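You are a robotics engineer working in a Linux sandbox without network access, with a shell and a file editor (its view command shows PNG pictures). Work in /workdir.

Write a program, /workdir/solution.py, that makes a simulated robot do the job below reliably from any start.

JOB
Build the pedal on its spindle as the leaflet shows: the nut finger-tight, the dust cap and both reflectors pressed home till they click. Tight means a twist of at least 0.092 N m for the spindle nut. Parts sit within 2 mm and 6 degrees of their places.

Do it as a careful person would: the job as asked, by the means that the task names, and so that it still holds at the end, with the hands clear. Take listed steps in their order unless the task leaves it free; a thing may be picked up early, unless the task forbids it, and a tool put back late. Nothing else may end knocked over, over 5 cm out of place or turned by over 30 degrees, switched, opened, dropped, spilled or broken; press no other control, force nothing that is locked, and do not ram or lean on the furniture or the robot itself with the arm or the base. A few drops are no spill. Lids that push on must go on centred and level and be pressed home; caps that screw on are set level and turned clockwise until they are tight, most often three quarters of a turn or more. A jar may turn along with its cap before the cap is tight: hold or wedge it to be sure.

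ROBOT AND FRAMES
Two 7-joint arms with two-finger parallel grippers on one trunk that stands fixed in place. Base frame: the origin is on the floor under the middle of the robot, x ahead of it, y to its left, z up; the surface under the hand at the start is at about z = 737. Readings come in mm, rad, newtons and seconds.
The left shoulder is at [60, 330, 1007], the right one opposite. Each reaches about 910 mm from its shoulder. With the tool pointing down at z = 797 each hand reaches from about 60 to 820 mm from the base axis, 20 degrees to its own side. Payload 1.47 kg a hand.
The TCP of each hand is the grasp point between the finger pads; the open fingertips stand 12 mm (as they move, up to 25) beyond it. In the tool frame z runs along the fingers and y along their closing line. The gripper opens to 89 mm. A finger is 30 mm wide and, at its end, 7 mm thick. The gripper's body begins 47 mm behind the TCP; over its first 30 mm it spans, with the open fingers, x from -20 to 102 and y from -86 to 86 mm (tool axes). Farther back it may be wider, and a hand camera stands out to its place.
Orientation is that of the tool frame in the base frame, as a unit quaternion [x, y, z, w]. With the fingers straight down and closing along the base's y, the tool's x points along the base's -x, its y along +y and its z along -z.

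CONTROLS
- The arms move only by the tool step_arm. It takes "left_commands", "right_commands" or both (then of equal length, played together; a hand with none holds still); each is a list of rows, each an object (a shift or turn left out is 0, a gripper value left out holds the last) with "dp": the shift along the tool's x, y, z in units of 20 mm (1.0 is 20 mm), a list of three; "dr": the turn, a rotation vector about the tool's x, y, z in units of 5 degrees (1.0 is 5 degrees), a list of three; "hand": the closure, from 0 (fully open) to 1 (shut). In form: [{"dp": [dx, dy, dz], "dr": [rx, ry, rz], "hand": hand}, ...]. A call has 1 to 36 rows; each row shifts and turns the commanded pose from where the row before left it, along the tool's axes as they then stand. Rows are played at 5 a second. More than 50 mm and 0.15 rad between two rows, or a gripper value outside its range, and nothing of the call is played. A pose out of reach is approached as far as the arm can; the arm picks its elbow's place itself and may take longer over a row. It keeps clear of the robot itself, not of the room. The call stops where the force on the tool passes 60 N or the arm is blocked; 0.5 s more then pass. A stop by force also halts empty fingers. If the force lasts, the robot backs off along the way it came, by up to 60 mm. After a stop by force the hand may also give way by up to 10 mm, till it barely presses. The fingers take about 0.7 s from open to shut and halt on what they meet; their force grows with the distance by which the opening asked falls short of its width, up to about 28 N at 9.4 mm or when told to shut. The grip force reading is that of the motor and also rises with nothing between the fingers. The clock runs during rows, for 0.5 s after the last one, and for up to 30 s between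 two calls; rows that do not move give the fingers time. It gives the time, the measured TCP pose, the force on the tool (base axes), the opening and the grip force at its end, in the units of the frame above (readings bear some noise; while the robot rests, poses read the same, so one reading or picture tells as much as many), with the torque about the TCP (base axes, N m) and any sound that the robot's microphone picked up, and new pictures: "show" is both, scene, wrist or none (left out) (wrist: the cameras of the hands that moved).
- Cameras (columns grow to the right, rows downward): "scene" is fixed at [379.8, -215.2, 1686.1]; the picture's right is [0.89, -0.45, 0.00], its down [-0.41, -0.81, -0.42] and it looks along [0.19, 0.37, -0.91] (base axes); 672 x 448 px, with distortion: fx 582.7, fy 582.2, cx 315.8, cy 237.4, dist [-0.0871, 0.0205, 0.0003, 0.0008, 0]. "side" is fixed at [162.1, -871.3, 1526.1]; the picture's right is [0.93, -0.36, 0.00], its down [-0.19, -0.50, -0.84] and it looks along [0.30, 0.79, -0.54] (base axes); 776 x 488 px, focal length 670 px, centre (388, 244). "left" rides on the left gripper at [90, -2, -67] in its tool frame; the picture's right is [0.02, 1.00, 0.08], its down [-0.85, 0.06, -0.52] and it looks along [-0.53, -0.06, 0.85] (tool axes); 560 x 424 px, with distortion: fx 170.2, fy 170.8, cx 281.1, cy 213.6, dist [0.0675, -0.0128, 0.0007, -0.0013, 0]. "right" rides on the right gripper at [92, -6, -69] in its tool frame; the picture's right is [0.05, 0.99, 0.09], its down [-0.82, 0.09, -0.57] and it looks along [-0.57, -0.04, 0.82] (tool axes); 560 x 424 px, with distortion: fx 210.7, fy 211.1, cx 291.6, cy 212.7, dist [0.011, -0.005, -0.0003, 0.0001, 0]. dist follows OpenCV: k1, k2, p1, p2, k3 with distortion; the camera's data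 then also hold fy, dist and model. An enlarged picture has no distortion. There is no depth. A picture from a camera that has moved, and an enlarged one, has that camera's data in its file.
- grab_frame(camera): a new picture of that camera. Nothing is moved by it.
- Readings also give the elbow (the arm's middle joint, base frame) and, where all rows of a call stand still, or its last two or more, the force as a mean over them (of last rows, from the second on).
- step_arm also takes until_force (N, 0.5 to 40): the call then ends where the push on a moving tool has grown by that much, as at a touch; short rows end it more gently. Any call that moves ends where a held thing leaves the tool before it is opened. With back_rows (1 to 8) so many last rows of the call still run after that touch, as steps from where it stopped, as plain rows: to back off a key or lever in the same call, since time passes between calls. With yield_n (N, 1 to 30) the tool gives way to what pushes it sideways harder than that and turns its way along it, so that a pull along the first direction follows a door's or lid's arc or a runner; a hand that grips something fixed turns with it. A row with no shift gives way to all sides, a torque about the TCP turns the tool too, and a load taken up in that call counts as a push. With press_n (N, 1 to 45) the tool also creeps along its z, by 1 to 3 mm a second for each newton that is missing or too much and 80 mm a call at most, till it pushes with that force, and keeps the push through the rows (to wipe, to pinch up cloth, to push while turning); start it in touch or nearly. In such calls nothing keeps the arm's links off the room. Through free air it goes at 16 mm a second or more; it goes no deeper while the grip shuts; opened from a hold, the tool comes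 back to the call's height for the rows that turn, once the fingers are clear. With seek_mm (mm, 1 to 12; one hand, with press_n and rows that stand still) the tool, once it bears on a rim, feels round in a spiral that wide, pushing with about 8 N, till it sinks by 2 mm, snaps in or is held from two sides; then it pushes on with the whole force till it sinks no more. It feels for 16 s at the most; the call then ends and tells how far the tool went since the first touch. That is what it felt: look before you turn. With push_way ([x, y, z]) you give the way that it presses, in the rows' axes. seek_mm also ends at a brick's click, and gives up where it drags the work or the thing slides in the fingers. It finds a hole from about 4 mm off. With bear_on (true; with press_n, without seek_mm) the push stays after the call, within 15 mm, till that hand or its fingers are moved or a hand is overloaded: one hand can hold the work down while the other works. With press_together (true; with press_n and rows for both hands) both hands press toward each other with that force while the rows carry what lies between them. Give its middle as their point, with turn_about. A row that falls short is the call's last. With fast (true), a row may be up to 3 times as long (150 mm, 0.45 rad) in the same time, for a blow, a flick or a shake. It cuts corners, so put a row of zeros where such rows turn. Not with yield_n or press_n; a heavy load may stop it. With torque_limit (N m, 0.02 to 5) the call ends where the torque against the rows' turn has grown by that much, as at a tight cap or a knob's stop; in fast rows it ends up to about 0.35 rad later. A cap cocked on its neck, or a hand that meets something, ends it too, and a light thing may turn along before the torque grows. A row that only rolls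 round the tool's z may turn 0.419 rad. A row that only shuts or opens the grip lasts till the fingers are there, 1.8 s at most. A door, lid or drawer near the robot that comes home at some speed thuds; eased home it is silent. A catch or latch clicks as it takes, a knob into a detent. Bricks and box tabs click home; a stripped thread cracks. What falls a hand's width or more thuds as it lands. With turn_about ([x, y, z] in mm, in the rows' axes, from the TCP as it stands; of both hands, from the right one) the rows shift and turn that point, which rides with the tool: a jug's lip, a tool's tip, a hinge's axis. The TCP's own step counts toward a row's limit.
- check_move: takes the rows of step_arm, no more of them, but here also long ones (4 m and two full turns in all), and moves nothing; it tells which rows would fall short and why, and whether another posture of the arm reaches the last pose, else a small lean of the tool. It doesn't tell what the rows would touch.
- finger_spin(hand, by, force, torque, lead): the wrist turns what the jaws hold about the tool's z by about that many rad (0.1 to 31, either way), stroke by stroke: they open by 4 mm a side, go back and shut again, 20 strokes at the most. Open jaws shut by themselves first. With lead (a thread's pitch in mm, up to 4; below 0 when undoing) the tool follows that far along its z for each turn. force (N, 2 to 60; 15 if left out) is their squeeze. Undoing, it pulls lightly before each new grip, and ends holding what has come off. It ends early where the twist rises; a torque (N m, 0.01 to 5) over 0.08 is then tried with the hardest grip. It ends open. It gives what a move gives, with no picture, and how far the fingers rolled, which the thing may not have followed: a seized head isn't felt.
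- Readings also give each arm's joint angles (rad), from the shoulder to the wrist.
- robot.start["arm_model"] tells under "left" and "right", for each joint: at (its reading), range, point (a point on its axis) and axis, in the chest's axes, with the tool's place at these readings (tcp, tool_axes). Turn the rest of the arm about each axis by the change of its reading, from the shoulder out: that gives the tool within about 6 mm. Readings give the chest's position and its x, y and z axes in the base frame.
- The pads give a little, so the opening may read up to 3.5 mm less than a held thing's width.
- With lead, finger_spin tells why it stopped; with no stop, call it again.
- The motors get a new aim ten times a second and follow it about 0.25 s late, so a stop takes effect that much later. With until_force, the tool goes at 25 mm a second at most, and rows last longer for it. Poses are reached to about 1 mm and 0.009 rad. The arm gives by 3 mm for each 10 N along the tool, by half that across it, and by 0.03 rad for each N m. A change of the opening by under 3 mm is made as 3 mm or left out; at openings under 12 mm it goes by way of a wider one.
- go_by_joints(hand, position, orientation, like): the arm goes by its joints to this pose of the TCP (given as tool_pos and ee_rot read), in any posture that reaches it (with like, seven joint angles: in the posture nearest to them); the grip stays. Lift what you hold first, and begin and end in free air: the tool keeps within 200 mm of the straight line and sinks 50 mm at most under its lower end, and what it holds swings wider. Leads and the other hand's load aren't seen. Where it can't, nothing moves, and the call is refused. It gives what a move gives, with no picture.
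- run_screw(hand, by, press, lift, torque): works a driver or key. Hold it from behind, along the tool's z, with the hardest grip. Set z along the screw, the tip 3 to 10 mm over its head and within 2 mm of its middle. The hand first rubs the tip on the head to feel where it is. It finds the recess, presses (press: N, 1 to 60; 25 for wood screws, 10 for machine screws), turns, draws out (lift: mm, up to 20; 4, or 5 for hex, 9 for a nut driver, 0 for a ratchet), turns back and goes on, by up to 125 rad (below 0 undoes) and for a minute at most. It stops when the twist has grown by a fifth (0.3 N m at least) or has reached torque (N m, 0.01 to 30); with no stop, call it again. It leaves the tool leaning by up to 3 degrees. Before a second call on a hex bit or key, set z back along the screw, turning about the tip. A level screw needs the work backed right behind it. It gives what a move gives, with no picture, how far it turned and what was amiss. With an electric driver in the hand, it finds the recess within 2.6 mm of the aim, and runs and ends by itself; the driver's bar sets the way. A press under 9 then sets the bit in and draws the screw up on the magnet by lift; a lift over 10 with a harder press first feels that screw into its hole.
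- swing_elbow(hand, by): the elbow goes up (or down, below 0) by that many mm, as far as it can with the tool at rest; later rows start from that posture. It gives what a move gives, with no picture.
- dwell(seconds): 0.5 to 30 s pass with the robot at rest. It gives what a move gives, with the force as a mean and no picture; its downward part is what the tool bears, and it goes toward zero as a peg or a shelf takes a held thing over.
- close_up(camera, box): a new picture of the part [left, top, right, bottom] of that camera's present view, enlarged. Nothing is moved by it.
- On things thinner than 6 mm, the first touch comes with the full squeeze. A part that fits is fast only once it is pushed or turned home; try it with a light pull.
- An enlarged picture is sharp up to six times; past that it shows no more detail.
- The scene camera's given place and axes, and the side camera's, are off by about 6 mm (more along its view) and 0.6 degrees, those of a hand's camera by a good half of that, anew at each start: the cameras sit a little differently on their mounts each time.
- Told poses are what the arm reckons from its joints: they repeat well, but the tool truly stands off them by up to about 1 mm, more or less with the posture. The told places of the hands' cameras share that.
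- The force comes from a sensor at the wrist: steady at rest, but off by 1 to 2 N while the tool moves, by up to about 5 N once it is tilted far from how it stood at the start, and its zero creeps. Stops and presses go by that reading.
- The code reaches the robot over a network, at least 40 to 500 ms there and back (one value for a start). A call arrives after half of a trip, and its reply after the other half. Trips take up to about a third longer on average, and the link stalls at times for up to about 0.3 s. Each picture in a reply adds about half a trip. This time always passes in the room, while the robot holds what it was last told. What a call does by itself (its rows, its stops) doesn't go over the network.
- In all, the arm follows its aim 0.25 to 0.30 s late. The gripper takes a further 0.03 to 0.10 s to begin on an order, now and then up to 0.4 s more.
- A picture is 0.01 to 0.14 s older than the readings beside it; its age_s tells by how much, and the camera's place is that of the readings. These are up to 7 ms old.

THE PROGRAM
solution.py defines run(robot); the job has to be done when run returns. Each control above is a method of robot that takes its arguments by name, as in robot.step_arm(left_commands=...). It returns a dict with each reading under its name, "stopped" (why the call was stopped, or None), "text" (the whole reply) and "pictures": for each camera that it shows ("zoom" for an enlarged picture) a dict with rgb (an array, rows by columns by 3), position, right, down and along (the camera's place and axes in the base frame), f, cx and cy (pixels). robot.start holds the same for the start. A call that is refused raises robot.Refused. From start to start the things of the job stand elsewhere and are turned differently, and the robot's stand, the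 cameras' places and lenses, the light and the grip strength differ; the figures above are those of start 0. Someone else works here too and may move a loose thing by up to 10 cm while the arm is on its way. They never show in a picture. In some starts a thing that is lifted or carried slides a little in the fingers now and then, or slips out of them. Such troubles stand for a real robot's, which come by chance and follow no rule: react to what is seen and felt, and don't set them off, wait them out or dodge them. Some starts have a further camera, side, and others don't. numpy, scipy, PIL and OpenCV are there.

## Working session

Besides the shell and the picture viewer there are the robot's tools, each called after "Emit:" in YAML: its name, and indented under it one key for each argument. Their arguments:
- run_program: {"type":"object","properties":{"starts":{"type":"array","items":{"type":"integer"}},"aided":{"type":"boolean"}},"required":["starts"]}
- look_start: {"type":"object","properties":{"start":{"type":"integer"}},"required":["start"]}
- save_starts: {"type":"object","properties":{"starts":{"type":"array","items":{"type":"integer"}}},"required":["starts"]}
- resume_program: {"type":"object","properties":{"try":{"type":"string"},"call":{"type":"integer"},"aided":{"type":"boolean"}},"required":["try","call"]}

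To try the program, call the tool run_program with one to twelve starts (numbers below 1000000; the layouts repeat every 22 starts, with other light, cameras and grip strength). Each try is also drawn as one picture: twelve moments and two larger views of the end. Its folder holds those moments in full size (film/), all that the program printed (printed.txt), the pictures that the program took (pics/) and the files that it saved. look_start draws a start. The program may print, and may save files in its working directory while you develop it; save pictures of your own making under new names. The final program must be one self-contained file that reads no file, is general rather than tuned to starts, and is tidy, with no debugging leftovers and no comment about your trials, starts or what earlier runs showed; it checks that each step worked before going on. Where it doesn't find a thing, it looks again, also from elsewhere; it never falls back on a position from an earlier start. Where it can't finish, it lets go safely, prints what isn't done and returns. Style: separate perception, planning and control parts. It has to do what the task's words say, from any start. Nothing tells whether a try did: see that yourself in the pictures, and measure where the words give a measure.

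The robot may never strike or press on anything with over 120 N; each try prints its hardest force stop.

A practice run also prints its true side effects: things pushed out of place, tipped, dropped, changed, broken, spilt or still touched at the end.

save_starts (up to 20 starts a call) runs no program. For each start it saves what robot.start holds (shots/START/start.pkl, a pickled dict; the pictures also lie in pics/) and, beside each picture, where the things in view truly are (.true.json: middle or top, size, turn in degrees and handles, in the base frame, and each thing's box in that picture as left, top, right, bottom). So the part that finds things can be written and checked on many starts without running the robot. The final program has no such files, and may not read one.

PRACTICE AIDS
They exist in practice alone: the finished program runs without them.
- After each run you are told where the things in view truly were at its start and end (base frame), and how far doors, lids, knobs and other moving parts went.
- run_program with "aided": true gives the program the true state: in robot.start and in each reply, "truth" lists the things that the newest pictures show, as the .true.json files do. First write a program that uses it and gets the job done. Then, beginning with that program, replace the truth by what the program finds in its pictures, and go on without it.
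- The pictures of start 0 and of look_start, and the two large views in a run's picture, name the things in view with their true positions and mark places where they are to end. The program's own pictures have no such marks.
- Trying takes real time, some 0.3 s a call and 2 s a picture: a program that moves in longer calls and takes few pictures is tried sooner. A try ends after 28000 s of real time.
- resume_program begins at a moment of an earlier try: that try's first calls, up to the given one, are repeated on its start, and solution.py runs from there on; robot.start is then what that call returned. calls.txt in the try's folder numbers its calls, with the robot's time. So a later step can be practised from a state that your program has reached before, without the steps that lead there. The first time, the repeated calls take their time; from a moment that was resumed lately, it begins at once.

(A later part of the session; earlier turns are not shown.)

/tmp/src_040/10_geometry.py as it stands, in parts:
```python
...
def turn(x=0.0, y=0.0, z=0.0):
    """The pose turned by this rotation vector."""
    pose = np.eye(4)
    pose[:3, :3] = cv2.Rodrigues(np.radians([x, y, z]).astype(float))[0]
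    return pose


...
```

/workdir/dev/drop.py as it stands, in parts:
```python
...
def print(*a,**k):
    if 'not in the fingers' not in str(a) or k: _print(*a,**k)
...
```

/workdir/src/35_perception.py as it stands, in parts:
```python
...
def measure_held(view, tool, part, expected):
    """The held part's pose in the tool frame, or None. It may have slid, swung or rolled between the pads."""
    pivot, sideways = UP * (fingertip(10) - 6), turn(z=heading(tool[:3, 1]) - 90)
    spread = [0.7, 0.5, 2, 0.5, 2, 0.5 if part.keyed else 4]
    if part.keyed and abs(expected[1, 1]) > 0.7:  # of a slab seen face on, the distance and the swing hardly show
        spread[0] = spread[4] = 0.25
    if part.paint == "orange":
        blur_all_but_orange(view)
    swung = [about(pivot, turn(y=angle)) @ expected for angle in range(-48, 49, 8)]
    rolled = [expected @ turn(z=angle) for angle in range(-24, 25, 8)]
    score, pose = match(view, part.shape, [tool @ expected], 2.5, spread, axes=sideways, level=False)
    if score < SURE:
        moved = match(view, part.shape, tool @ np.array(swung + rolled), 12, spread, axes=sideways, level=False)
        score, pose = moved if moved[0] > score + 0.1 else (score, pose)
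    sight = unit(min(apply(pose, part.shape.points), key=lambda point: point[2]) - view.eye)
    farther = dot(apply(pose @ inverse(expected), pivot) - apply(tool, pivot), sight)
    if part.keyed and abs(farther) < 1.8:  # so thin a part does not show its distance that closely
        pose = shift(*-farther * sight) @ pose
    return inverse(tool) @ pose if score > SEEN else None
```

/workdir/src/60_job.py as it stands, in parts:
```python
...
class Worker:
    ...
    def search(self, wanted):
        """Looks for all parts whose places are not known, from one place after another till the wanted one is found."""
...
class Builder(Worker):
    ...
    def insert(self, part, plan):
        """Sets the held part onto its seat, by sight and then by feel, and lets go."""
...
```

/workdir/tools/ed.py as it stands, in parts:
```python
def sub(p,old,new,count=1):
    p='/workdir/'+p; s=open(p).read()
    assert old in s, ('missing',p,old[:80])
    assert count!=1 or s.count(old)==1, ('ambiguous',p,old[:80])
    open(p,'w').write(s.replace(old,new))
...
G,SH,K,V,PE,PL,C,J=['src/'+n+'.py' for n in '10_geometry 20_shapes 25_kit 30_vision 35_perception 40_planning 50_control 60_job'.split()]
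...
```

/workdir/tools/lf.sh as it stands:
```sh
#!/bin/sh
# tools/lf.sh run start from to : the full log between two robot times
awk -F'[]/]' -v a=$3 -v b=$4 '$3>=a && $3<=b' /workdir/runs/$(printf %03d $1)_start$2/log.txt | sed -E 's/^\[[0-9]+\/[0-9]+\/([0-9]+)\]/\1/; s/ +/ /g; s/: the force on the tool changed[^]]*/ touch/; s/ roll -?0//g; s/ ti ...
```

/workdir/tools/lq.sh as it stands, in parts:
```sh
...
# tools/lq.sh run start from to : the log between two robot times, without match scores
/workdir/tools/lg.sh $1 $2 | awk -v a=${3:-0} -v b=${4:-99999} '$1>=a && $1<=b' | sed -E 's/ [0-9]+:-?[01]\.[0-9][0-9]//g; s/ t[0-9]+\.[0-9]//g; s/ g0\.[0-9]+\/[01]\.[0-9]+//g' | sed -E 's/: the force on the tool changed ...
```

```bash
cd /workdir && W=170 tools/lf.sh 73 223 1316 1600 | grep -v "press \[6\|lowG" | awk '!/fixture/' | cut -c1-120 | tail -28; python3 dev/view.py 3 560 73/223:89,92,93,-93,101,-101
```

```text
1400 held d(tool) [ 0. -0.33 0.07] rot [ 0.41 -0.19 -0.05] v121:0.66
1407 press [9. 5. 1.8] 5.2 4.7:1 5.0:3 5.2:5 4.8:1(0,1) w 4.7
1421 press [33.5 8. 4. ] 0.3 0.1:4(-1,-1) 0.3:9(-2,-2) 0.3:0(0,-1) w 4.7
1427 held d(tool) [-0.02 -0.41 -0.07] rot [0.54 0.17 0.05] v124:0.76
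1434 held d(tool) [ 0.07 -0.16 0.04] rot [ 0.05 0.04 -0.06] v125:0.67
1441 press [9. 5. 1.8] 4.8 1.2:0(0,-1) 2.9:0(0,-1) 4.7:1 4.9:3 4.8:6 4.7:1 w 4.7
1458 press [33.5 8. 4. ] 0.3 0.0:4(-1,-1) 0.3:8(-1,-1) 0.2:0(1,0) w 4.7
1464 held d(tool) [-0.15 0.28 -0.1 ] rot [-0.25 -0.05 0.06] v128:0.74
1470 held d(tool) [ 0.04 -0.18 0.1 ] rot [ 0.16 -0.26 -0.02] v129:0.68
1478 press [9. 5. 1.8] 4.8 4.8:1 4.8:5(-1,0) 4.8:6(-1,0) 4.7:1 w 4.7
1492 press [33.7 8. 4. ] 0.1 0.0:4(-2,-2) 0.1:8(-3,-2) 0.1:0 w 4.7
1494 SETBACK it did not go on
1494 transfer first reflector right cost 7.9 w 4 end [443. -1. 800.] face -174 lean 12 h None foot [-16.19 -0.71 62.34]
1503 held d(tool) [-0.16 -0.12 -0.07] rot [-0.09 -0.18 -0.09] v130:0.77
1517 press [30. 2. 1.8] 20.2 20.2:3 20.2:1 w 4.7
1520 transfer first reflector left cost 3.6 w 4 pick [441. 0. 799.] face 180 lean -0 end [619. -28. 878.] face -176 lean
1543 loose first reflector True [441.47 -1. 760.29] [441.47 -1. 735.99] yaw 95.8 table 736.0 v131:0.84 v132:0.82 =0.82 t
1543 transfer first reflector left cost 3.7 w 4 pick [435. -2. 800.] face -174 lean -0 end [613. -30. 878.] face -176 le
1552 clasp 4.3 4.7 G 26.9
1556 work_free True -4.0:-2 -7.5:-2 -11.9:-2 -15.0:-2 w 4.7
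1556 transfer first reflector left cost 1.9 w 4 end [613. -30. 878.] face -176 lean -0 h 13.1 foot [ 7. -0. 63.63]
1563 held d(tool) [-0.73 -0.28 -0.04] rot [ 0.28 -0.69 -0.43] v135:0.84
1570 held d(tool) [ 0.2 0.26 -0.09] rot [-0.47 0.35 -0.03] v136:0.86
1578 press [9. 5. 1.8] 10.2 2.7:0(0,1) 5.1:0(0,1) 9.4:0(-1,0) w 4.7
1586 press [28.7 8. 4. ] 29.3 3.2:0(1,0) 11.9:0(1,0) 15.8:0(1,-1) 19.3:0(1,-1) 24.1:-1 27.2:0(1,0) 29.2:0 w 4.7
1590 touch first reflector left cost 0.3 w 0 end [619. -29. 879.] face 96 lean -0 h None foot [ 0. 0. 76.8]
1600 mounted first reflector True [ 0.69 -0.18 1.25] yaw -0.4 tilt 0.8 high 104 v137:0.74 v138:0.78 =0.74 t0.8 
1600 touch first reflector left cost 0.3 w 0 end [619. -28. 879.] face 94 lean -0 h None foot [ 0. 0. 76.8]
```

View /tmp/a.png

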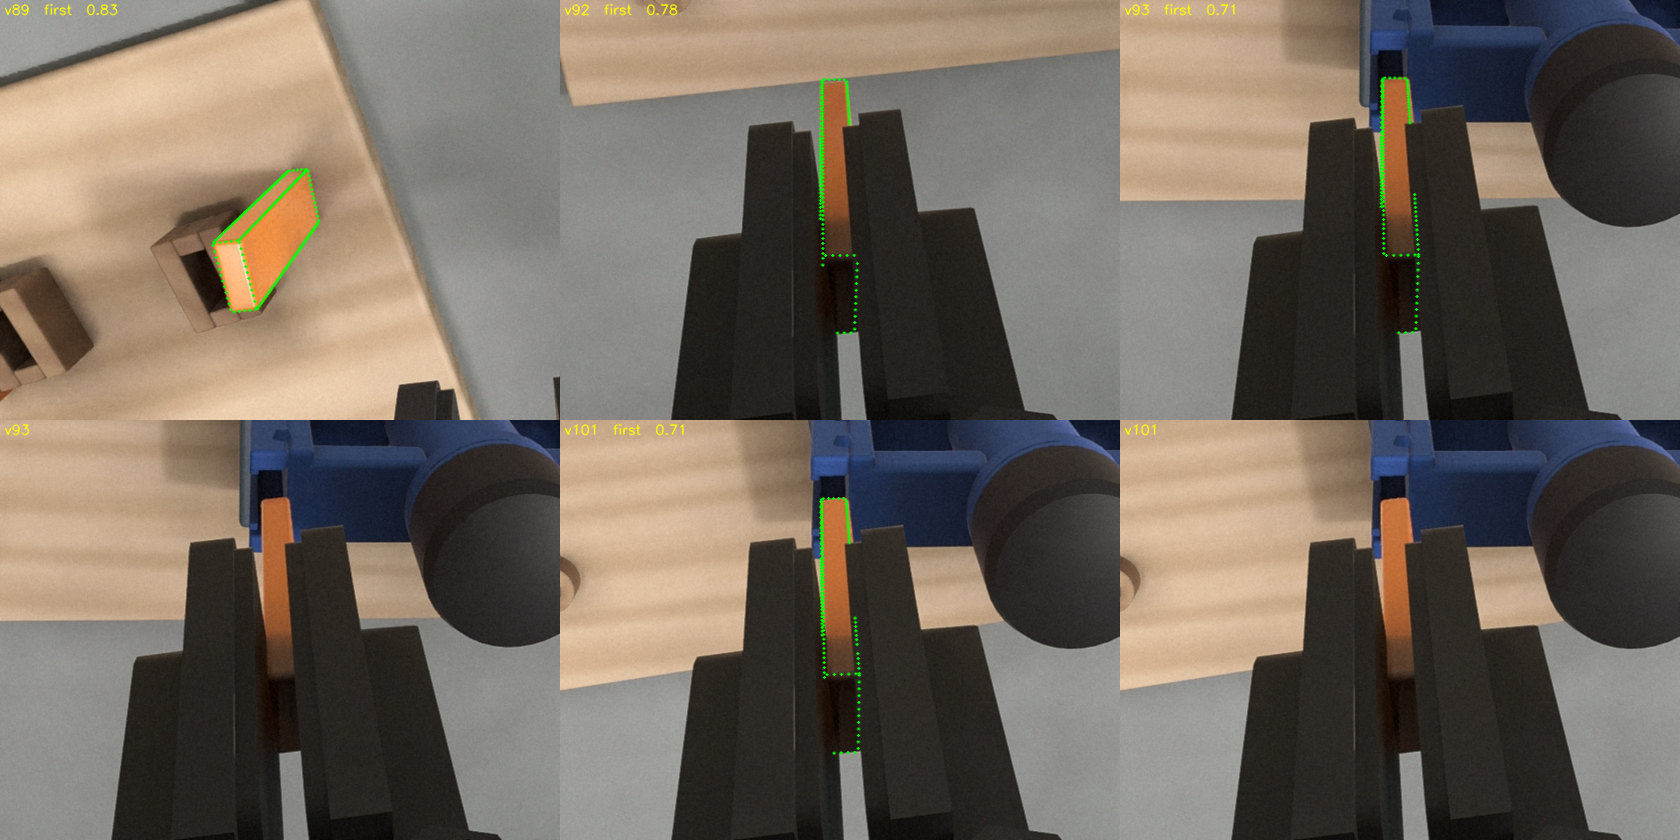

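```bash
cd /workdir && grep -n "reflector" src/25_kit.py | cut -c1-170; python3 - <<'EOF'
import sys; sys.path.insert(0,'/workdir/tools')
from ed import *
sub(PE,'''    rolled = [expected @ turn(z=angle) for angle in range(-24, 25, 8)]
''','''    by_faces = part.keyed and abs(expected[1, 0]) > 0.7
    rolled = [] if by_faces else [expected @ turn(z=angle) for angle in range(-24, 25, 8)]
''')
import glob,re
for f in sorted(glob.glob('runs/0[5-7]*_start*/log.txt')):
    part=w=''
    for l in open(f):
        m=re.search(r'\] transfer (.*?) (left|right) cost \S+ w (\d+)',l)
        if m: part,w=m[1],m[3]
        m=re.search(r'held d.*rot \[(.*?)\]',l)
        if m and 'reflector' in part and max(abs(float(x)) for x in m[1].split())>5: print(f[5:-8],part,'w',w,l.strip()[:120])
EOF
echo; W=150 tools/lf.sh 73 202 0 99999 | awk '/loose nut/{f=1} f' | head -24; echo;  W=200 tools/lf.sh 73 42 0 99999 | grep -B4 -A6 "SETBACK the spindle"
```

```text
114:    def reflector(name, across):
137:            reflector("first reflector", 42), reflector("second reflector", -42)]
053_start209 second reflector w 13 [1530/174/1214] held d(tool) [-3.88  0.83  4.86] rot [ -0.29 -24.    -0.57] v112:0.54 v112:0.86
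060_start215 second reflector w 50 [5165/543/3506] held d(tool) [-0.56 -0.08  1.04] rot [-0.   -5.88 -0.01] v302:0.90
073_start223 first reflector w 4 [2031/156/1140] held d(tool) [-0.31 -0.46 -0.16] rot [-1.83 -0.26  7.25] v92:0.58 v92:0.78

1208 loose nut True [ 649.46 -134.39 750.09] [ 649.46 -134.39 745.76] yaw 20.4 table 734.3 v85:0.72 v86:0.68 =0.68 t0.2 
1208 transfer nut right cost 4.0 w 12 pick [ 656. -140. 773.] face 140 lean -5 end [629. -38. 898.] face -153 lean -5 h 7.2 foot [-6.6 0. 28.2]
1218 clasp 12.5 12.5 G 27.8
1223 work_free True -3.9:-1 -8.2:-1 -15.5:-1 w 12.5
1223 transfer nut right cost 0.1 w 12 end [629. -38. 898.] face -153 lean -5 h 7.2 foot [-6.6 0. 28.2]
1233 fixture True [620.32 -40.59 746.79] yaw -2.8 body [ 0. -0. 0.] yaw 88.6 v87:0.75 v88:0.65 =0.69 t0.2 v87:0.79 v88:0.75 =0.74 t0.4 g0.956/0.957
1233 held d(tool) [ 0.18 -0.04 -0.07] rot [0.09 0.09 0.35] v89:0.50 v89:0.45
1242 held d(tool) [7.18 0.06 2.21] rot [ 0.71 40.16 -2.82] v90:0.42 v90:0.58
1242 SETBACK it has turned in the fingers
1242 transfer nut right cost 5.5 w 12 end [611. -22. 894.] face -65 lean -45 roll 2 h 7.2 foot [ 0.75 0.02 30.35]
1254 fixture True [620.64 -40.4 746.78] yaw -2.7 body [0. 0. 0.] yaw 88.6 v91:0.79 v92:0.66 =0.68 t0.1 v91:0.75 v92:0.77 =0.75 t0.4 g0.958/0.957
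1254 held d(tool) [-7.12 0. -2.26] rot [ -3.11 -39.94 -1.48] v93:0.38 v93:0.69
1254 SETBACK it has turned in the fingers
1254 transfer nut right cost 0.1 w 12 end [629. -37. 899.] face -157 lean -5 h 7.2 foot [-6.36 0.02 28.09]
1269 fixture True [620.51 -40.56 746.98] yaw -2.8 body [0. 0. 0.] yaw 88.6 v94:0.60 v95:0.74 =0.72 t0.2 v94:0.75 v95:0.76 =0.75 t0.4 g0.955/0.957
1269 held d(tool) [ 0.59 -0. 0.75] rot [0.44 0.25 4.38] v96:0.51 v96:0.57
1276 held d(tool) [ 0.08 0. -0.08] rot [ 0.1 -0.03 -0.01] v97:0.55 v97:0.52
1284 press [5.9 5. 1.8] 5.5 5.4:1 5.5:4(-1,0) 5.5:3 w 12.5
1290 is_held_down True 0.0:-6(2,1) 0.0:-3(-1,-1) w 12.5
1294 touch nut right cost 0.1 w 12 end [621. -41. 891.] face -127 lean -0 h None foot [ 0. 0. 26.87]
1304 fixture True [620.55 -40.74 746.61] yaw -2.9 body [0. 0. 0.] yaw 88.7 v98:0.67 v99:0.65 =0.81 t0.1 v98:0.74 v99:0.75 =0.72 t0.4 g0.958/0.957
1304 mounted nut True [ 0.24 -0.11 6.9 ] yaw -3.7 tilt 0.2 high -163 v98:0.66 v99:0.77 =0.66 t0.2 
1304 touch nut right cost 0.1 w 12 end [621. -41. 891.] face -127 lean -0 h None foot [ 0. 0. 26.87]
1376 reply right ['fingers rolled: 19.024', 'strokes: 7'] [621. -41. 895.] face 44 lean 0 w 19.5 F [ 0.2 0.4 -0.5]

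610 fixture True [671.2 -38.65 746.03] yaw -3.1 body [1.03 3.98 1.12] yaw -15.0 v46:0.85 v47:0.74 =0.73 t0.2 v46:0.59 v47:0.59 =0.69 t3.3 g0.964/0.966
610 touch body left cost 1.6 w 31 end [670. -33. 874.] face 143 lean 10 h None foot [-12.38 -0. 87.25]
626 fixture False [671.2 -38.65 746.03] yaw -3.1 body [1.03 3.98 1.12] yaw -15.0 v48:0.88 v49:0.81 =0.80 t0.2 v48:0.53 v49:0.50 =0.44 t0.9 v48:0.51 v49:0.50 =0.40 t1.4
636 track [671.25 -37.92 746.03] yaw -3.1 [671.78 -37.92 746.03] yaw -3.0 v50:0.96 v50:0.59
636 SETBACK the spindle did not show where it was
636 touch body left cost 1.7 w 31 end [669. -31. 874.] face 144 lean 15 h None foot [-18.45 -0. 85.91]
648 fixture True [671.02 -38.6 747.79] yaw -3.1 body [ 1.05 3.94 -0.12] yaw -15.0 v51:0.86 v52:0.80 =0.79 t0.2 v51:0.68 v52:0.63 =0.73 t3.3 g0.964/0.964 v51:0.90 v52:0.89 =0.89 t0.0
677 fixture True [671.3 -38.57 748.09] yaw -3.1 body [ 1.06 3.63 -0.1 ] yaw -88.8 v53:0.79 v54:0.79 =0.77 t0.2 v53:0.33 v54:0.39 =0.36 t0.2 v53:0.71 v54:0.56 =0.79 t3.0 g0.961/0.964 v53:0.89 v54:0.89 
677 transfer green bearing right cost 1.3 w 21 pick [ 609. -175. 776.] face -170 lean 5 end [670. -39. 893.] face -153 lean 5 h 12.9 foot [-0.29 0. 20.76]
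700 UNWIND right [ 5. -7. 20. 108. -2. 69. 25.]
708 loose green bearing True [ 609.46 -175.35 756.5 ] [ 609.46 -175.35 753.13] yaw 4.8 table 733.9 v55:0.96 v56:0.97 =0.94 t0.8 
```

```bash
cd /workdir && rm -rf src_074.bak && cp -r src src_074.bak && tools/build.sh && awk 'length>120{print FNR": "length}' solution.py; grep -n -i "open(\|pickle\|truth\|TODO\|debug" solution.py; sed -n 114,124p src/25_kit.py; tail -3 solution.py
```

```text
2362 solution.py
    def reflector(name, across):
        ends = [np.eye(4), about((0, 0, 26.15 * s), turn(x=180))]
        return Part(name, "orange", Shape([box(2.3, 6.45, (0, 52.3), rounding=0.4)], 1.0).scaled(s),
                    [end @ spin for end in ends for spin in spins(180)],
                    spins(15, 180) + lying(10, 180, 90) + lying(10, 180),
                    [hold(42, 52, 4.6, (90,), flat=3), hold(42, 50, 12.9, cost=3, flat=1.8),
                     hold(-1.8, 1.8, 52.3, cost=5, flat=5, frame=shift(z=26.15 * s) @ turn(y=90) @ turn(z=90))],
                    seat(17.9, 70.07, 58, (32,), 40, 0, across, on_body=True, clicks=True))

    return [ring("seal", "black", 12.05, 6.15, 4.1, (), seat(39.5, SPINDLE_TIP, 120, (39.5, 100), 38, 13.8), soft=True),
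            ring("red bearing", "red", 12.04, 6.2, 6, (8.12, 10.58),

def run(robot):
    Builder(robot).build()
```

Emit:
run_program:
  starts: [270,271,272,273,274,275,276,277,278,279,280,281]

```text
start 270: the program ran to its end; ended at 1203 s after 721 calls; force stops 0; side effects: none; picture: runs/074_start270/film.png
truly, at the start (base frame, mm): pedal seal middle [556.0, 37.0, 770.0], turned -82.0 degrees; red sealed bearing middle [540.0, 311.0, 771.0], turned -85.0 degrees; pedal body middle [602.0, 356.0, 799.0], turned 7.0 degrees; green sealed bearing middle [605.0, 315.0, 772.0], turned 107.0 degrees; spindle nut middle [668.0, 47.0, 765.0], turned -36.0 degrees; dust cap middle [743.0, 286.0, 771.0], turned 77.0 degrees; pedal reflector middle [693.0, 83.0, 785.0], turned 94.0 degrees; pedal reflector middle [693.0, 33.0, 785.0], turned 107.0 degrees; spindle block middle [600.0, 177.0, 824.0], turned -87.0 degrees; pedal board middle [628.0, 179.0, 762.0], turned -87.0 degrees
truly, at the end (base frame, mm): pedal seal middle [601.0, 176.0, 800.0], turned -62.0 degrees; red sealed bearing middle [601.0, 176.0, 805.0], turned 43.0 degrees; pedal body middle [601.0, 176.0, 838.0], turned -92.0 degrees; green sealed bearing middle [601.0, 176.0, 874.0], turned 99.0 degrees; spindle nut middle [601.0, 176.0, 882.0], turned 108.0 degrees; dust cap middle [601.0, 176.0, 882.0], turned 84.0 degrees; pedal reflector middle [602.0, 216.0, 841.0], turned 90.0 degrees; pedal reflector middle [599.0, 137.0, 841.0], turned 88.0 degrees; spindle block middle [601.0, 176.0, 824.0], turned -89.0 degrees; pedal board middle [629.0, 178.0, 762.0], turned -87.0 degrees
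seal: fitted
red bearing: fitted
body: fitted
green bearing: fitted
nut: fitted
dust cap: fitted
first reflector: fitted
second reflector: fitted

start 271: the program ran to its end; ended at 1503 s after 971 calls; force stops 0; side effects: none; picture: runs/074_start271/film.png
truly, at the start (base frame, mm): pedal seal middle [587.0, 75.0, 770.0], turned 107.0 degrees; red sealed bearing middle [590.0, -205.0, 771.0], turned -80.0 degrees; pedal body middle [559.0, 157.0, 788.0], turned 24.0 degrees; green sealed bearing middle [654.0, 76.0, 771.0], turned -71.0 degrees; spindle nut middle [634.0, -289.0, 753.0], turned -50.0 degrees; dust cap middle [514.0, -107.0, 759.0], turned 66.0 degrees; pedal reflector middle [727.0, -168.0, 785.0], turned 93.0 degrees; pedal reflector middle [745.0, -223.0, 785.0], turned -78.0 degrees; spindle block middle [642.0, -64.0, 824.0], turned -89.0 degrees; pedal board middle [670.0, -64.0, 761.0], turned -89.0 degrees
truly, at the end (base frame, mm): pedal seal middle [645.0, -62.0, 801.0], turned 123.0 degrees; red sealed bearing middle [645.0, -62.0, 805.0], turned -118.0 degrees; pedal body middle [645.0, -62.0, 839.0], turned -89.0 degrees; green sealed bearing middle [645.0, -62.0, 875.0], turned -41.0 degrees; spindle nut middle [645.0, -62.0, 884.0], turned -19.0 degrees; dust cap middle [645.0, -62.0, 884.0], turned 58.0 degrees; pedal reflector middle [645.0, -22.0, 842.0], turned 93.0 degrees; pedal reflector middle [646.0, -103.0, 842.0], turned -91.0 degrees
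seal: fitted
red bearing: fitted
body: fitted
green bearing: fitted
nut: fitted
dust cap: it could not be taken from where it was last seen
dust cap: fitted
first reflector: fitted
second reflector: fitted

start 272: the program ran to its end; ended at 1168 s after 803 calls; force stops 0; side effects: none; picture: runs/074_start272/film.png
truly, at the start (base frame, mm): pedal seal middle [576.0, -236.0, 756.0], turned -101.0 degrees; red sealed bearing middle [555.0, 50.0, 757.0], turned -77.0 degrees; pedal body middle [746.0, -18.0, 787.0], turned 32.0 degrees; green sealed bearing middle [624.0, 55.0, 758.0], turned -79.0 degrees; spindle nut middle [487.0, -139.0, 739.0], turned 74.0 degrees; dust cap middle [524.0, -29.0, 757.0], turned -19.0 degrees; pedal reflector middle [751.0, -160.0, 772.0], turned 110.0 degrees; pedal reflector middle [722.0, -211.0, 772.0], turned 110.0 degrees; spindle block middle [620.0, -90.0, 812.0], turned -86.0 degrees
truly, at the end (base frame, mm): pedal seal middle [622.0, -89.0, 788.0], turned -109.0 degrees; red sealed bearing middle [622.0, -89.0, 793.0], turned -117.0 degrees; pedal body middle [622.0, -89.0, 827.0], turned 96.0 degrees; green sealed bearing middle [622.0, -89.0, 865.0], turned -82.0 degrees; spindle nut middle [622.0, -89.0, 873.0], turned -110.0 degrees; dust cap middle [622.0, -89.0, 874.0], turned -9.0 degrees; pedal reflector middle [618.0, -48.0, 831.0], turned 95.0 degrees; pedal reflector middle [626.0, -130.0, 831.0], turned 97.0 degrees
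seal: fitted
red bearing: fitted
body: fitted
green bearing: fitted
nut: fitted
dust cap: fitted
first reflector: it did not come away in the fingers
first reflector: it could not be taken from where it was last seen
first reflector: fitted
second reflector: fitted

start 273: the program ran to its end; ended at 1317 s after 833 calls; force stops 0; side effects: none; picture: runs/074_start273/film.png
truly, at the start (base frame, mm): pedal seal middle [590.0, 107.0, 752.0], turned 96.0 degrees; red sealed bearing middle [589.0, -162.0, 753.0], turned -89.0 degrees; pedal body middle [669.0, 207.0, 769.0], turned -129.0 degrees; green sealed bearing middle [655.0, 108.0, 753.0], turned -89.0 degrees; spindle nut middle [504.0, 133.0, 735.0], turned -42.0 degrees; dust cap middle [843.0, 64.0, 741.0], turned 138.0 degrees; pedal reflector middle [738.0, -100.0, 766.0], turned -94.0 degrees; pedal reflector middle [732.0, -189.0, 766.0], turned 83.0 degrees; spindle block middle [641.0, -27.0, 804.0], turned -90.0 degrees
truly, at the end (base frame, mm): pedal seal middle [642.0, -30.0, 781.0], turned 136.0 degrees; red sealed bearing middle [642.0, -30.0, 786.0], turned -88.0 degrees; pedal body middle [642.0, -30.0, 819.0], turned 90.0 degrees; green sealed bearing middle [642.0, -29.0, 854.0], turned -92.0 degrees; spindle nut middle [642.0, -30.0, 861.0], turned 92.0 degrees; dust cap middle [642.0, -30.0, 862.0], turned 137.0 degrees; pedal reflector middle [642.0, 9.0, 821.0], turned -89.0 degrees; pedal reflector middle [642.0, -69.0, 822.0], turned 87.0 degrees
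seal: fitted
red bearing: fitted
body: fitted
green bearing: fitted
nut: fitted
dust cap: fitted
first reflector: fitted
second reflector: fitted

start 274: the program ran to its end; ended at 1303 s after 817 calls; force stops 0; side effects: none; picture: runs/074_start274/film.png
truly, at the start (base frame, mm): pedal seal middle [549.0, 209.0, 759.0], turned 81.0 degrees; red sealed bearing middle [546.0, -75.0, 760.0], turned 89.0 degrees; pedal body middle [466.0, 80.0, 778.0], turned -20.0 degrees; green sealed bearing middle [618.0, 209.0, 761.0], turned -95.0 degrees; spindle nut middle [537.0, -184.0, 742.0], turned 121.0 degrees; dust cap middle [640.0, 176.0, 760.0], turned -145.0 degrees; pedal reflector middle [715.0, -12.0, 775.0], turned 98.0 degrees; pedal reflector middle [711.0, -64.0, 775.0], turned 113.0 degrees; spindle block middle [602.0, 66.0, 815.0], turned -91.0 degrees; pedal board middle [631.0, 66.0, 750.0], turned -91.0 degrees
truly, at the end (base frame, mm): pedal seal middle [603.0, 66.0, 790.0], turned 69.0 degrees; red sealed bearing middle [603.0, 66.0, 795.0], turned 90.0 degrees; pedal body middle [603.0, 66.0, 830.0], turned -92.0 degrees; green sealed bearing middle [603.0, 65.0, 867.0], turned -109.0 degrees; spindle nut middle [603.0, 66.0, 875.0], turned 17.0 degrees; dust cap middle [603.0, 66.0, 875.0], turned -101.0 degrees; pedal reflector middle [602.0, 25.0, 833.0], turned 88.0 degrees; pedal reflector middle [604.0, 107.0, 833.0], turned 88.0 degrees
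seal: fitted
red bearing: fitted
body: fitted
green bearing: fitted
nut: fitted
dust cap: fitted
first reflector: fitted
second reflector: fitted

start 275: the program ran to its end; ended at 1441 s after 896 calls; force stops 0; side effects: none; picture: runs/074_start275/film.png
truly, at the start (base frame, mm): pedal seal middle [508.0, -100.0, 769.0], turned 90.0 degrees; red sealed bearing middle [600.0, 169.0, 770.0], turned 83.0 degrees; pedal body middle [696.0, -64.0, 799.0], turned 113.0 degrees; green sealed bearing middle [663.0, 147.0, 770.0], turned 63.0 degrees; spindle nut middle [766.0, 86.0, 763.0], turned 81.0 degrees; dust cap middle [488.0, 128.0, 758.0], turned 150.0 degrees; pedal reflector middle [653.0, -119.0, 784.0], turned 70.0 degrees; pedal reflector middle [641.0, -142.0, 784.0], turned 81.0 degrees; spindle block middle [604.0, 18.0, 824.0], turned -109.0 degrees; pedal board middle [632.0, 8.0, 760.0], turned -109.0 degrees
truly, at the end (base frame, mm): pedal seal middle [606.0, 18.0, 800.0], turned 111.0 degrees; red sealed bearing middle [606.0, 18.0, 805.0], turned 68.0 degrees; pedal body middle [606.0, 18.0, 839.0], turned 71.0 degrees; green sealed bearing middle [607.0, 18.0, 876.0], turned 26.0 degrees; spindle nut middle [606.0, 18.0, 884.0], turned -48.0 degrees; dust cap middle [606.0, 18.0, 884.0], turned 135.0 degrees; pedal reflector middle [620.0, 57.0, 842.0], turned 71.0 degrees; pedal reflector middle [593.0, -20.0, 842.0], turned 70.0 degrees
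seal: fitted
red bearing: fitted
body: fitted
green bearing: fitted
nut: fitted
dust cap: fitted
first reflector: fitted
second reflector: it could not be taken from where it was last seen
second reflector: it could not be taken from where it was last seen
second reflector: the second reflector is not in the fingers
second reflector: fitted

start 276: the program ran to its end; ended at 1235 s after 776 calls; force stops 0; side effects: none; picture: runs/074_start276/film.png
truly, at the start (base frame, mm): pedal seal middle [599.0, 176.0, 756.0], turned 81.0 degrees; red sealed bearing middle [666.0, 163.0, 756.0], turned -83.0 degrees; pedal body middle [757.0, 168.0, 786.0], turned 48.0 degrees; green sealed bearing middle [547.0, -107.0, 757.0], turned -116.0 degrees; spindle nut middle [699.0, 119.0, 750.0], turned -111.0 degrees; dust cap middle [628.0, -154.0, 756.0], turned -167.0 degrees; pedal reflector middle [696.0, -95.0, 771.0], turned 96.0 degrees; pedal reflector middle [688.0, -146.0, 771.0], turned -91.0 degrees; spindle block middle [627.0, 24.0, 811.0], turned -101.0 degrees; pedal board middle [656.0, 18.0, 746.0], turned -101.0 degrees
truly, at the end (base frame, mm): pedal seal middle [629.0, 26.0, 787.0], turned 91.0 degrees; red sealed bearing middle [628.0, 26.0, 792.0], turned -53.0 degrees; pedal body middle [628.0, 25.0, 827.0], turned -99.0 degrees; green sealed bearing middle [628.0, 25.0, 864.0], turned -97.0 degrees; spindle nut middle [628.0, 25.0, 872.0], turned 152.0 degrees; dust cap middle [628.0, 26.0, 873.0], turned -141.0 degrees; pedal reflector middle [635.0, 66.0, 830.0], turned 81.0 degrees; pedal reflector middle [622.0, -15.0, 830.0], turned -99.0 degrees
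seal: fitted
red bearing: fitted
body: fitted
green bearing: fitted
nut: fitted
dust cap: fitted
first reflector: fitted
second reflector: fitted

start 277: the program ran to its end; ended at 1678 s after 971 calls; force stops 0; side effects: none; picture: runs/074_start277/film.png
truly, at the start (base frame, mm): pedal seal middle [561.0, 173.0, 756.0], turned -75.0 degrees; red sealed bearing middle [527.0, -110.0, 757.0], turned -80.0 degrees; pedal body middle [724.0, 245.0, 775.0], turned 129.0 degrees; green sealed bearing middle [630.0, 166.0, 757.0], turned -74.0 degrees; spindle nut middle [782.0, 21.0, 739.0], turned -115.0 degrees; dust cap middle [547.0, 119.0, 756.0], turned 20.0 degrees; pedal reflector middle [692.0, -76.0, 772.0], turned 76.0 degrees; pedal reflector middle [677.0, -108.0, 772.0], turned 65.0 degrees; spindle block middle [598.0, 26.0, 812.0], turned -97.0 degrees; pedal board middle [627.0, 22.0, 747.0], turned -97.0 degrees
truly, at the end (base frame, mm): pedal seal middle [599.0, 26.0, 787.0], turned -102.0 degrees; red sealed bearing middle [599.0, 26.0, 792.0], turned -60.0 degrees; pedal body middle [599.0, 26.0, 827.0], turned 82.0 degrees; green sealed bearing middle [599.0, 26.0, 865.0], turned -107.0 degrees; spindle nut middle [599.0, 26.0, 873.0], turned -61.0 degrees; dust cap middle [599.0, 26.0, 873.0], turned 180.0 degrees; pedal reflector middle [594.0, -15.0, 830.0], turned 82.0 degrees; pedal reflector middle [605.0, 67.0, 830.0], turned 84.0 degrees
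seal: fitted
red bearing: fitted
body: the body is not in the fingers
body: the body is not in the fingers
body: fitted
green bearing: fitted
nut: it did not come away in the fingers
nut: it could not be taken from where it was last seen
nut: fitted
dust cap: the dust cap is not in the fingers
dust cap: fitted
first reflector: fitted
second reflector: fitted

start 278: the program ran to its end; ended at 1372 s after 767 calls; force stops 0; side effects: none; picture: runs/074_start278/film.png
truly, at the start (base frame, mm): pedal seal middle [553.0, 98.0, 762.0], turned -81.0 degrees; red sealed bearing middle [595.0, -167.0, 763.0], turned -64.0 degrees; pedal body middle [660.0, 202.0, 780.0], turned 178.0 degrees; green sealed bearing middle [617.0, 108.0, 764.0], turned -96.0 degrees; spindle nut middle [659.0, -232.0, 746.0], turned 76.0 degrees; dust cap middle [787.0, 27.0, 752.0], turned 96.0 degrees; pedal reflector middle [715.0, -99.0, 777.0], turned 116.0 degrees; pedal reflector middle [764.0, -129.0, 777.0], turned 111.0 degrees; spindle block middle [624.0, -27.0, 814.0], turned -81.0 degrees; pedal board middle [652.0, -23.0, 754.0], turned -81.0 degrees
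truly, at the end (base frame, mm): pedal seal middle [626.0, -27.0, 792.0], turned -80.0 degrees; red sealed bearing middle [626.0, -27.0, 796.0], turned -43.0 degrees; pedal body middle [626.0, -27.0, 829.0], turned 101.0 degrees; green sealed bearing middle [626.0, -27.0, 863.0], turned -117.0 degrees; spindle nut middle [626.0, -27.0, 871.0], turned 63.0 degrees; dust cap middle [626.0, -27.0, 872.0], turned 58.0 degrees; pedal reflector middle [619.0, 11.0, 831.0], turned 101.0 degrees; pedal reflector middle [633.0, -65.0, 832.0], turned 101.0 degrees
seal: fitted
red bearing: fitted
body: fitted
green bearing: fitted
nut: fitted
dust cap: fitted
first reflector: fitted
second reflector: fitted

start 279: the program ran to its end; ended at 1449 s after 1035 calls; force stops 0; side effects: none; picture: runs/074_start279/film.png
truly, at the start (base frame, mm): pedal seal middle [567.0, -205.0, 771.0], turned 58.0 degrees; red sealed bearing middle [618.0, 88.0, 772.0], turned -73.0 degrees; pedal body middle [731.0, 135.0, 802.0], turned 134.0 degrees; green sealed bearing middle [551.0, 84.0, 772.0], turned -87.0 degrees; spindle nut middle [807.0, -15.0, 753.0], turned 7.0 degrees; dust cap middle [523.0, 41.0, 771.0], turned -33.0 degrees; pedal reflector middle [724.0, -140.0, 787.0], turned 89.0 degrees; pedal reflector middle [743.0, -211.0, 787.0], turned 78.0 degrees; spindle block middle [614.0, -57.0, 827.0], turned -87.0 degrees; pedal board middle [644.0, -55.0, 762.0], turned -87.0 degrees
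truly, at the end (base frame, mm): pedal seal middle [618.0, -56.0, 803.0], turned 78.0 degrees; red sealed bearing middle [618.0, -56.0, 808.0], turned -60.0 degrees; pedal body middle [618.0, -56.0, 843.0], turned 95.0 degrees; green sealed bearing middle [618.0, -56.0, 881.0], turned -116.0 degrees; spindle nut middle [618.0, -56.0, 889.0], turned -28.0 degrees; dust cap middle [618.0, -56.0, 889.0], turned -64.0 degrees; pedal reflector middle [622.0, -97.0, 845.0], turned 95.0 degrees; pedal reflector middle [614.0, -14.0, 846.0], turned 97.0 degrees
seal: fitted
red bearing: fitted
body: fitted
green bearing: fitted
nut: it could not be taken from where it was last seen
nut: fitted
dust cap: fitted
first reflector: fitted
second reflector: fitted

start 280: the program ran to its end; ended at 1230 s after 823 calls; force stops 0; side effects: none; picture: runs/074_start280/film.png
truly, at the start (base frame, mm): pedal seal middle [586.0, -199.0, 763.0], turned -93.0 degrees; red sealed bearing middle [545.0, 82.0, 764.0], turned -103.0 degrees; pedal body middle [559.0, 191.0, 781.0], turned 94.0 degrees; green sealed bearing middle [614.0, 92.0, 764.0], turned 112.0 degrees; spindle nut middle [700.0, -178.0, 757.0], turned -158.0 degrees; dust cap middle [527.0, 12.0, 763.0], turned 105.0 degrees; pedal reflector middle [739.0, -119.0, 778.0], turned 97.0 degrees; pedal reflector middle [756.0, -159.0, 778.0], turned 115.0 degrees; spindle block middle [619.0, -51.0, 818.0], turned -82.0 degrees; pedal board middle [648.0, -46.0, 754.0], turned -82.0 degrees
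truly, at the end (base frame, mm): pedal seal middle [622.0, -49.0, 794.0], turned -77.0 degrees; red sealed bearing middle [622.0, -49.0, 799.0], turned -148.0 degrees; pedal body middle [622.0, -49.0, 833.0], turned 96.0 degrees; green sealed bearing middle [621.0, -49.0, 870.0], turned 94.0 degrees; spindle nut middle [621.0, -49.0, 878.0], turned -72.0 degrees; dust cap middle [621.0, -49.0, 879.0], turned 104.0 degrees; pedal reflector middle [626.0, -90.0, 836.0], turned 97.0 degrees; pedal reflector middle [617.0, -8.0, 836.0], turned 96.0 degrees
seal: fitted
red bearing: fitted
body: fitted
green bearing: fitted
nut: fitted
dust cap: fitted
first reflector: fitted
second reflector: fitted

start 281: the program ran to its end; ended at 1610 s after 1014 calls; force stops 0; side effects: none; picture: runs/074_start281/film.png
truly, at the start (base frame, mm): pedal seal middle [646.0, 109.0, 755.0], turned 100.0 degrees; red sealed bearing middle [711.0, 99.0, 756.0], turned -109.0 degrees; pedal body middle [548.0, 107.0, 774.0], turned 100.0 degrees; green sealed bearing middle [585.0, -164.0, 757.0], turned -107.0 degrees; spindle nut middle [778.0, 98.0, 750.0], turned -72.0 degrees; dust cap middle [711.0, -278.0, 744.0], turned 80.0 degrees; pedal reflector middle [731.0, -145.0, 771.0], turned 92.0 degrees; pedal reflector middle [742.0, -222.0, 771.0], turned 92.0 degrees; spindle block middle [667.0, -38.0, 810.0], turned -102.0 degrees
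truly, at the end (base frame, mm): pedal seal middle [672.0, -35.0, 786.0], turned 97.0 degrees; red sealed bearing middle [671.0, -35.0, 791.0], turned -119.0 degrees; pedal body middle [671.0, -35.0, 825.0], turned 77.0 degrees; green sealed bearing middle [671.0, -35.0, 861.0], turned -34.0 degrees; spindle nut middle [671.0, -35.0, 869.0], turned -145.0 degrees; dust cap middle [671.0, -36.0, 870.0], turned 72.0 degrees; pedal reflector middle [662.0, -75.0, 828.0], turned 75.0 degrees; pedal reflector middle [681.0, 4.0, 828.0], turned 78.0 degrees
seal: fitted
red bearing: fitted
body: fitted
green bearing: it has turned in the fingers
green bearing: fitted
nut: fitted
dust cap: fitted
first reflector: fitted
second reflector: fitted
```

```bash
cd /workdir && wc -l solution.py && python3 -m py_compile solution.py && echo compiled && grep -nE "open\(|np\.load|pickle|imread|imwrite|truth" solution.py | head; ls -la --time-style=full-iso solution.py; ls -d runs/074_* ; ls -la --time-style=full-iso runs/074_start270 | head -20; for d in runs/074_*; do if [ -f $d/solution.py ]; then cmp $d/solution.py solution.py && echo "$d same"; fi; done
```

```text
2362 solution.py
compiled
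-rw-r--r-- 1 agent agent 117841 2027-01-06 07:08:20.263840293 +0000 solution.py
runs/074_start270
runs/074_start271
runs/074_start272
runs/074_start273
runs/074_start274
runs/074_start275
runs/074_start276
runs/074_start277
runs/074_start278
runs/074_start279
runs/074_start280
runs/074_start281
total 1364
drwxr-xr-x   4 agent agent    4096 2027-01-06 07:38:58.623928178 +0000 .
drwxr-xr-x 296 agent agent   12288 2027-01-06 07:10:12.435845656 +0000 ..
-rw-r--r--   1 agent agent   15133 1970-01-01 00:00:00.000000000 +0000 calls.txt
drwxr-xr-x   2 agent agent    4096 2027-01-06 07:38:58.559928175 +0000 film
-rw-r--r--   1 agent agent 1222654 1970-01-01 00:00:00.000000000 +0000 film.png
drwxr-xr-x   2 agent agent   12288 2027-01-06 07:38:24.551373778 +0000 pics
-rw-r--r--   1 agent agent     146 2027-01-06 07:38:26.935926664 +0000 printed.txt
-rw-r--r--   1 agent agent  117841 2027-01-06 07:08:58.269220366 +0000 solution.py
runs/074_start270 same
runs/074_start271 same
runs/074_start272 same
runs/074_start273 same
runs/074_start274 same
runs/074_start275 same
runs/074_start276 same
runs/074_start277 same
runs/074_start278 same
runs/074_start279 same
runs/074_start280 same
runs/074_start281 same
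```

```bash
cd /workdir && for d in runs/074_*; do echo "== $d"; cat $d/printed.txt | cut -c1-160 | head -40; done
```

```text
== runs/074_start270
seal: fitted
red bearing: fitted
body: fitted
green bearing: fitted
nut: fitted
dust cap: fitted
first reflector: fitted
second reflector: fitted
== runs/074_start271
seal: fitted
red bearing: fitted
body: fitted
green bearing: fitted
nut: fitted
dust cap: it could not be taken from where it was last seen
dust cap: fitted
first reflector: fitted
second reflector: fitted
== runs/074_start272
seal: fitted
red bearing: fitted
body: fitted
green bearing: fitted
nut: fitted
dust cap: fitted
first reflector: it did not come away in the fingers
first reflector: it could not be taken from where it was last seen
first reflector: fitted
second reflector: fitted
== runs/074_start273
seal: fitted
red bearing: fitted
body: fitted
green bearing: fitted
nut: fitted
dust cap: fitted
first reflector: fitted
second reflector: fitted
== runs/074_start274
seal: fitted
red bearing: fitted
body: fitted
green bearing: fitted
nut: fitted
dust cap: fitted
first reflector: fitted
second reflector: fitted
== runs/074_start275
seal: fitted
red bearing: fitted
body: fitted
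green bearing: fitted
nut: fitted
dust cap: fitted
first reflector: fitted
second reflector: it could not be taken from where it was last seen
second reflector: it could not be taken from where it was last seen
second reflector: the second reflector is not in the fingers
second reflector: fitted
== runs/074_start276
seal: fitted
red bearing: fitted
body: fitted
green bearing: fitted
nut: fitted
dust cap: fitted
first reflector: fitted
second reflector: fitted
== runs/074_start277
seal: fitted
red bearing: fitted
body: the body is not in the fingers
body: the body is not in the fingers
body: fitted
green bearing: fitted
nut: it did not come away in the fingers
nut: it could not be taken from where it was last seen
nut: fitted
dust cap: the dust cap is not in the fingers
dust cap: fitted
first reflector: fitted
second reflector: fitted
== runs/074_start278
seal: fitted
red bearing: fitted
body: fitted
green bearing: fitted
nut: fitted
dust cap: fitted
first reflector: fitted
second reflector: fitted
== runs/074_start279
seal: fitted
red bearing: fitted
body: fitted
green bearing: fitted
nut: it could not be taken from where it was last seen
nut: fitted
dust cap: fitted
first reflector: fitted
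second reflector: fitted
== runs/074_start280
seal: fitted
red bearing: fitted
body: fitted
green bearing: fitted
nut: fitted
dust cap: fitted
first reflector: fitted
second reflector: fitted
== runs/074_start281
seal: fitted
red bearing: fitted
body: fitted
green bearing: it has turned in the fingers
green bearing: fitted
nut: fitted
dust cap: fitted
first reflector: fitted
second reflector: fitted
```

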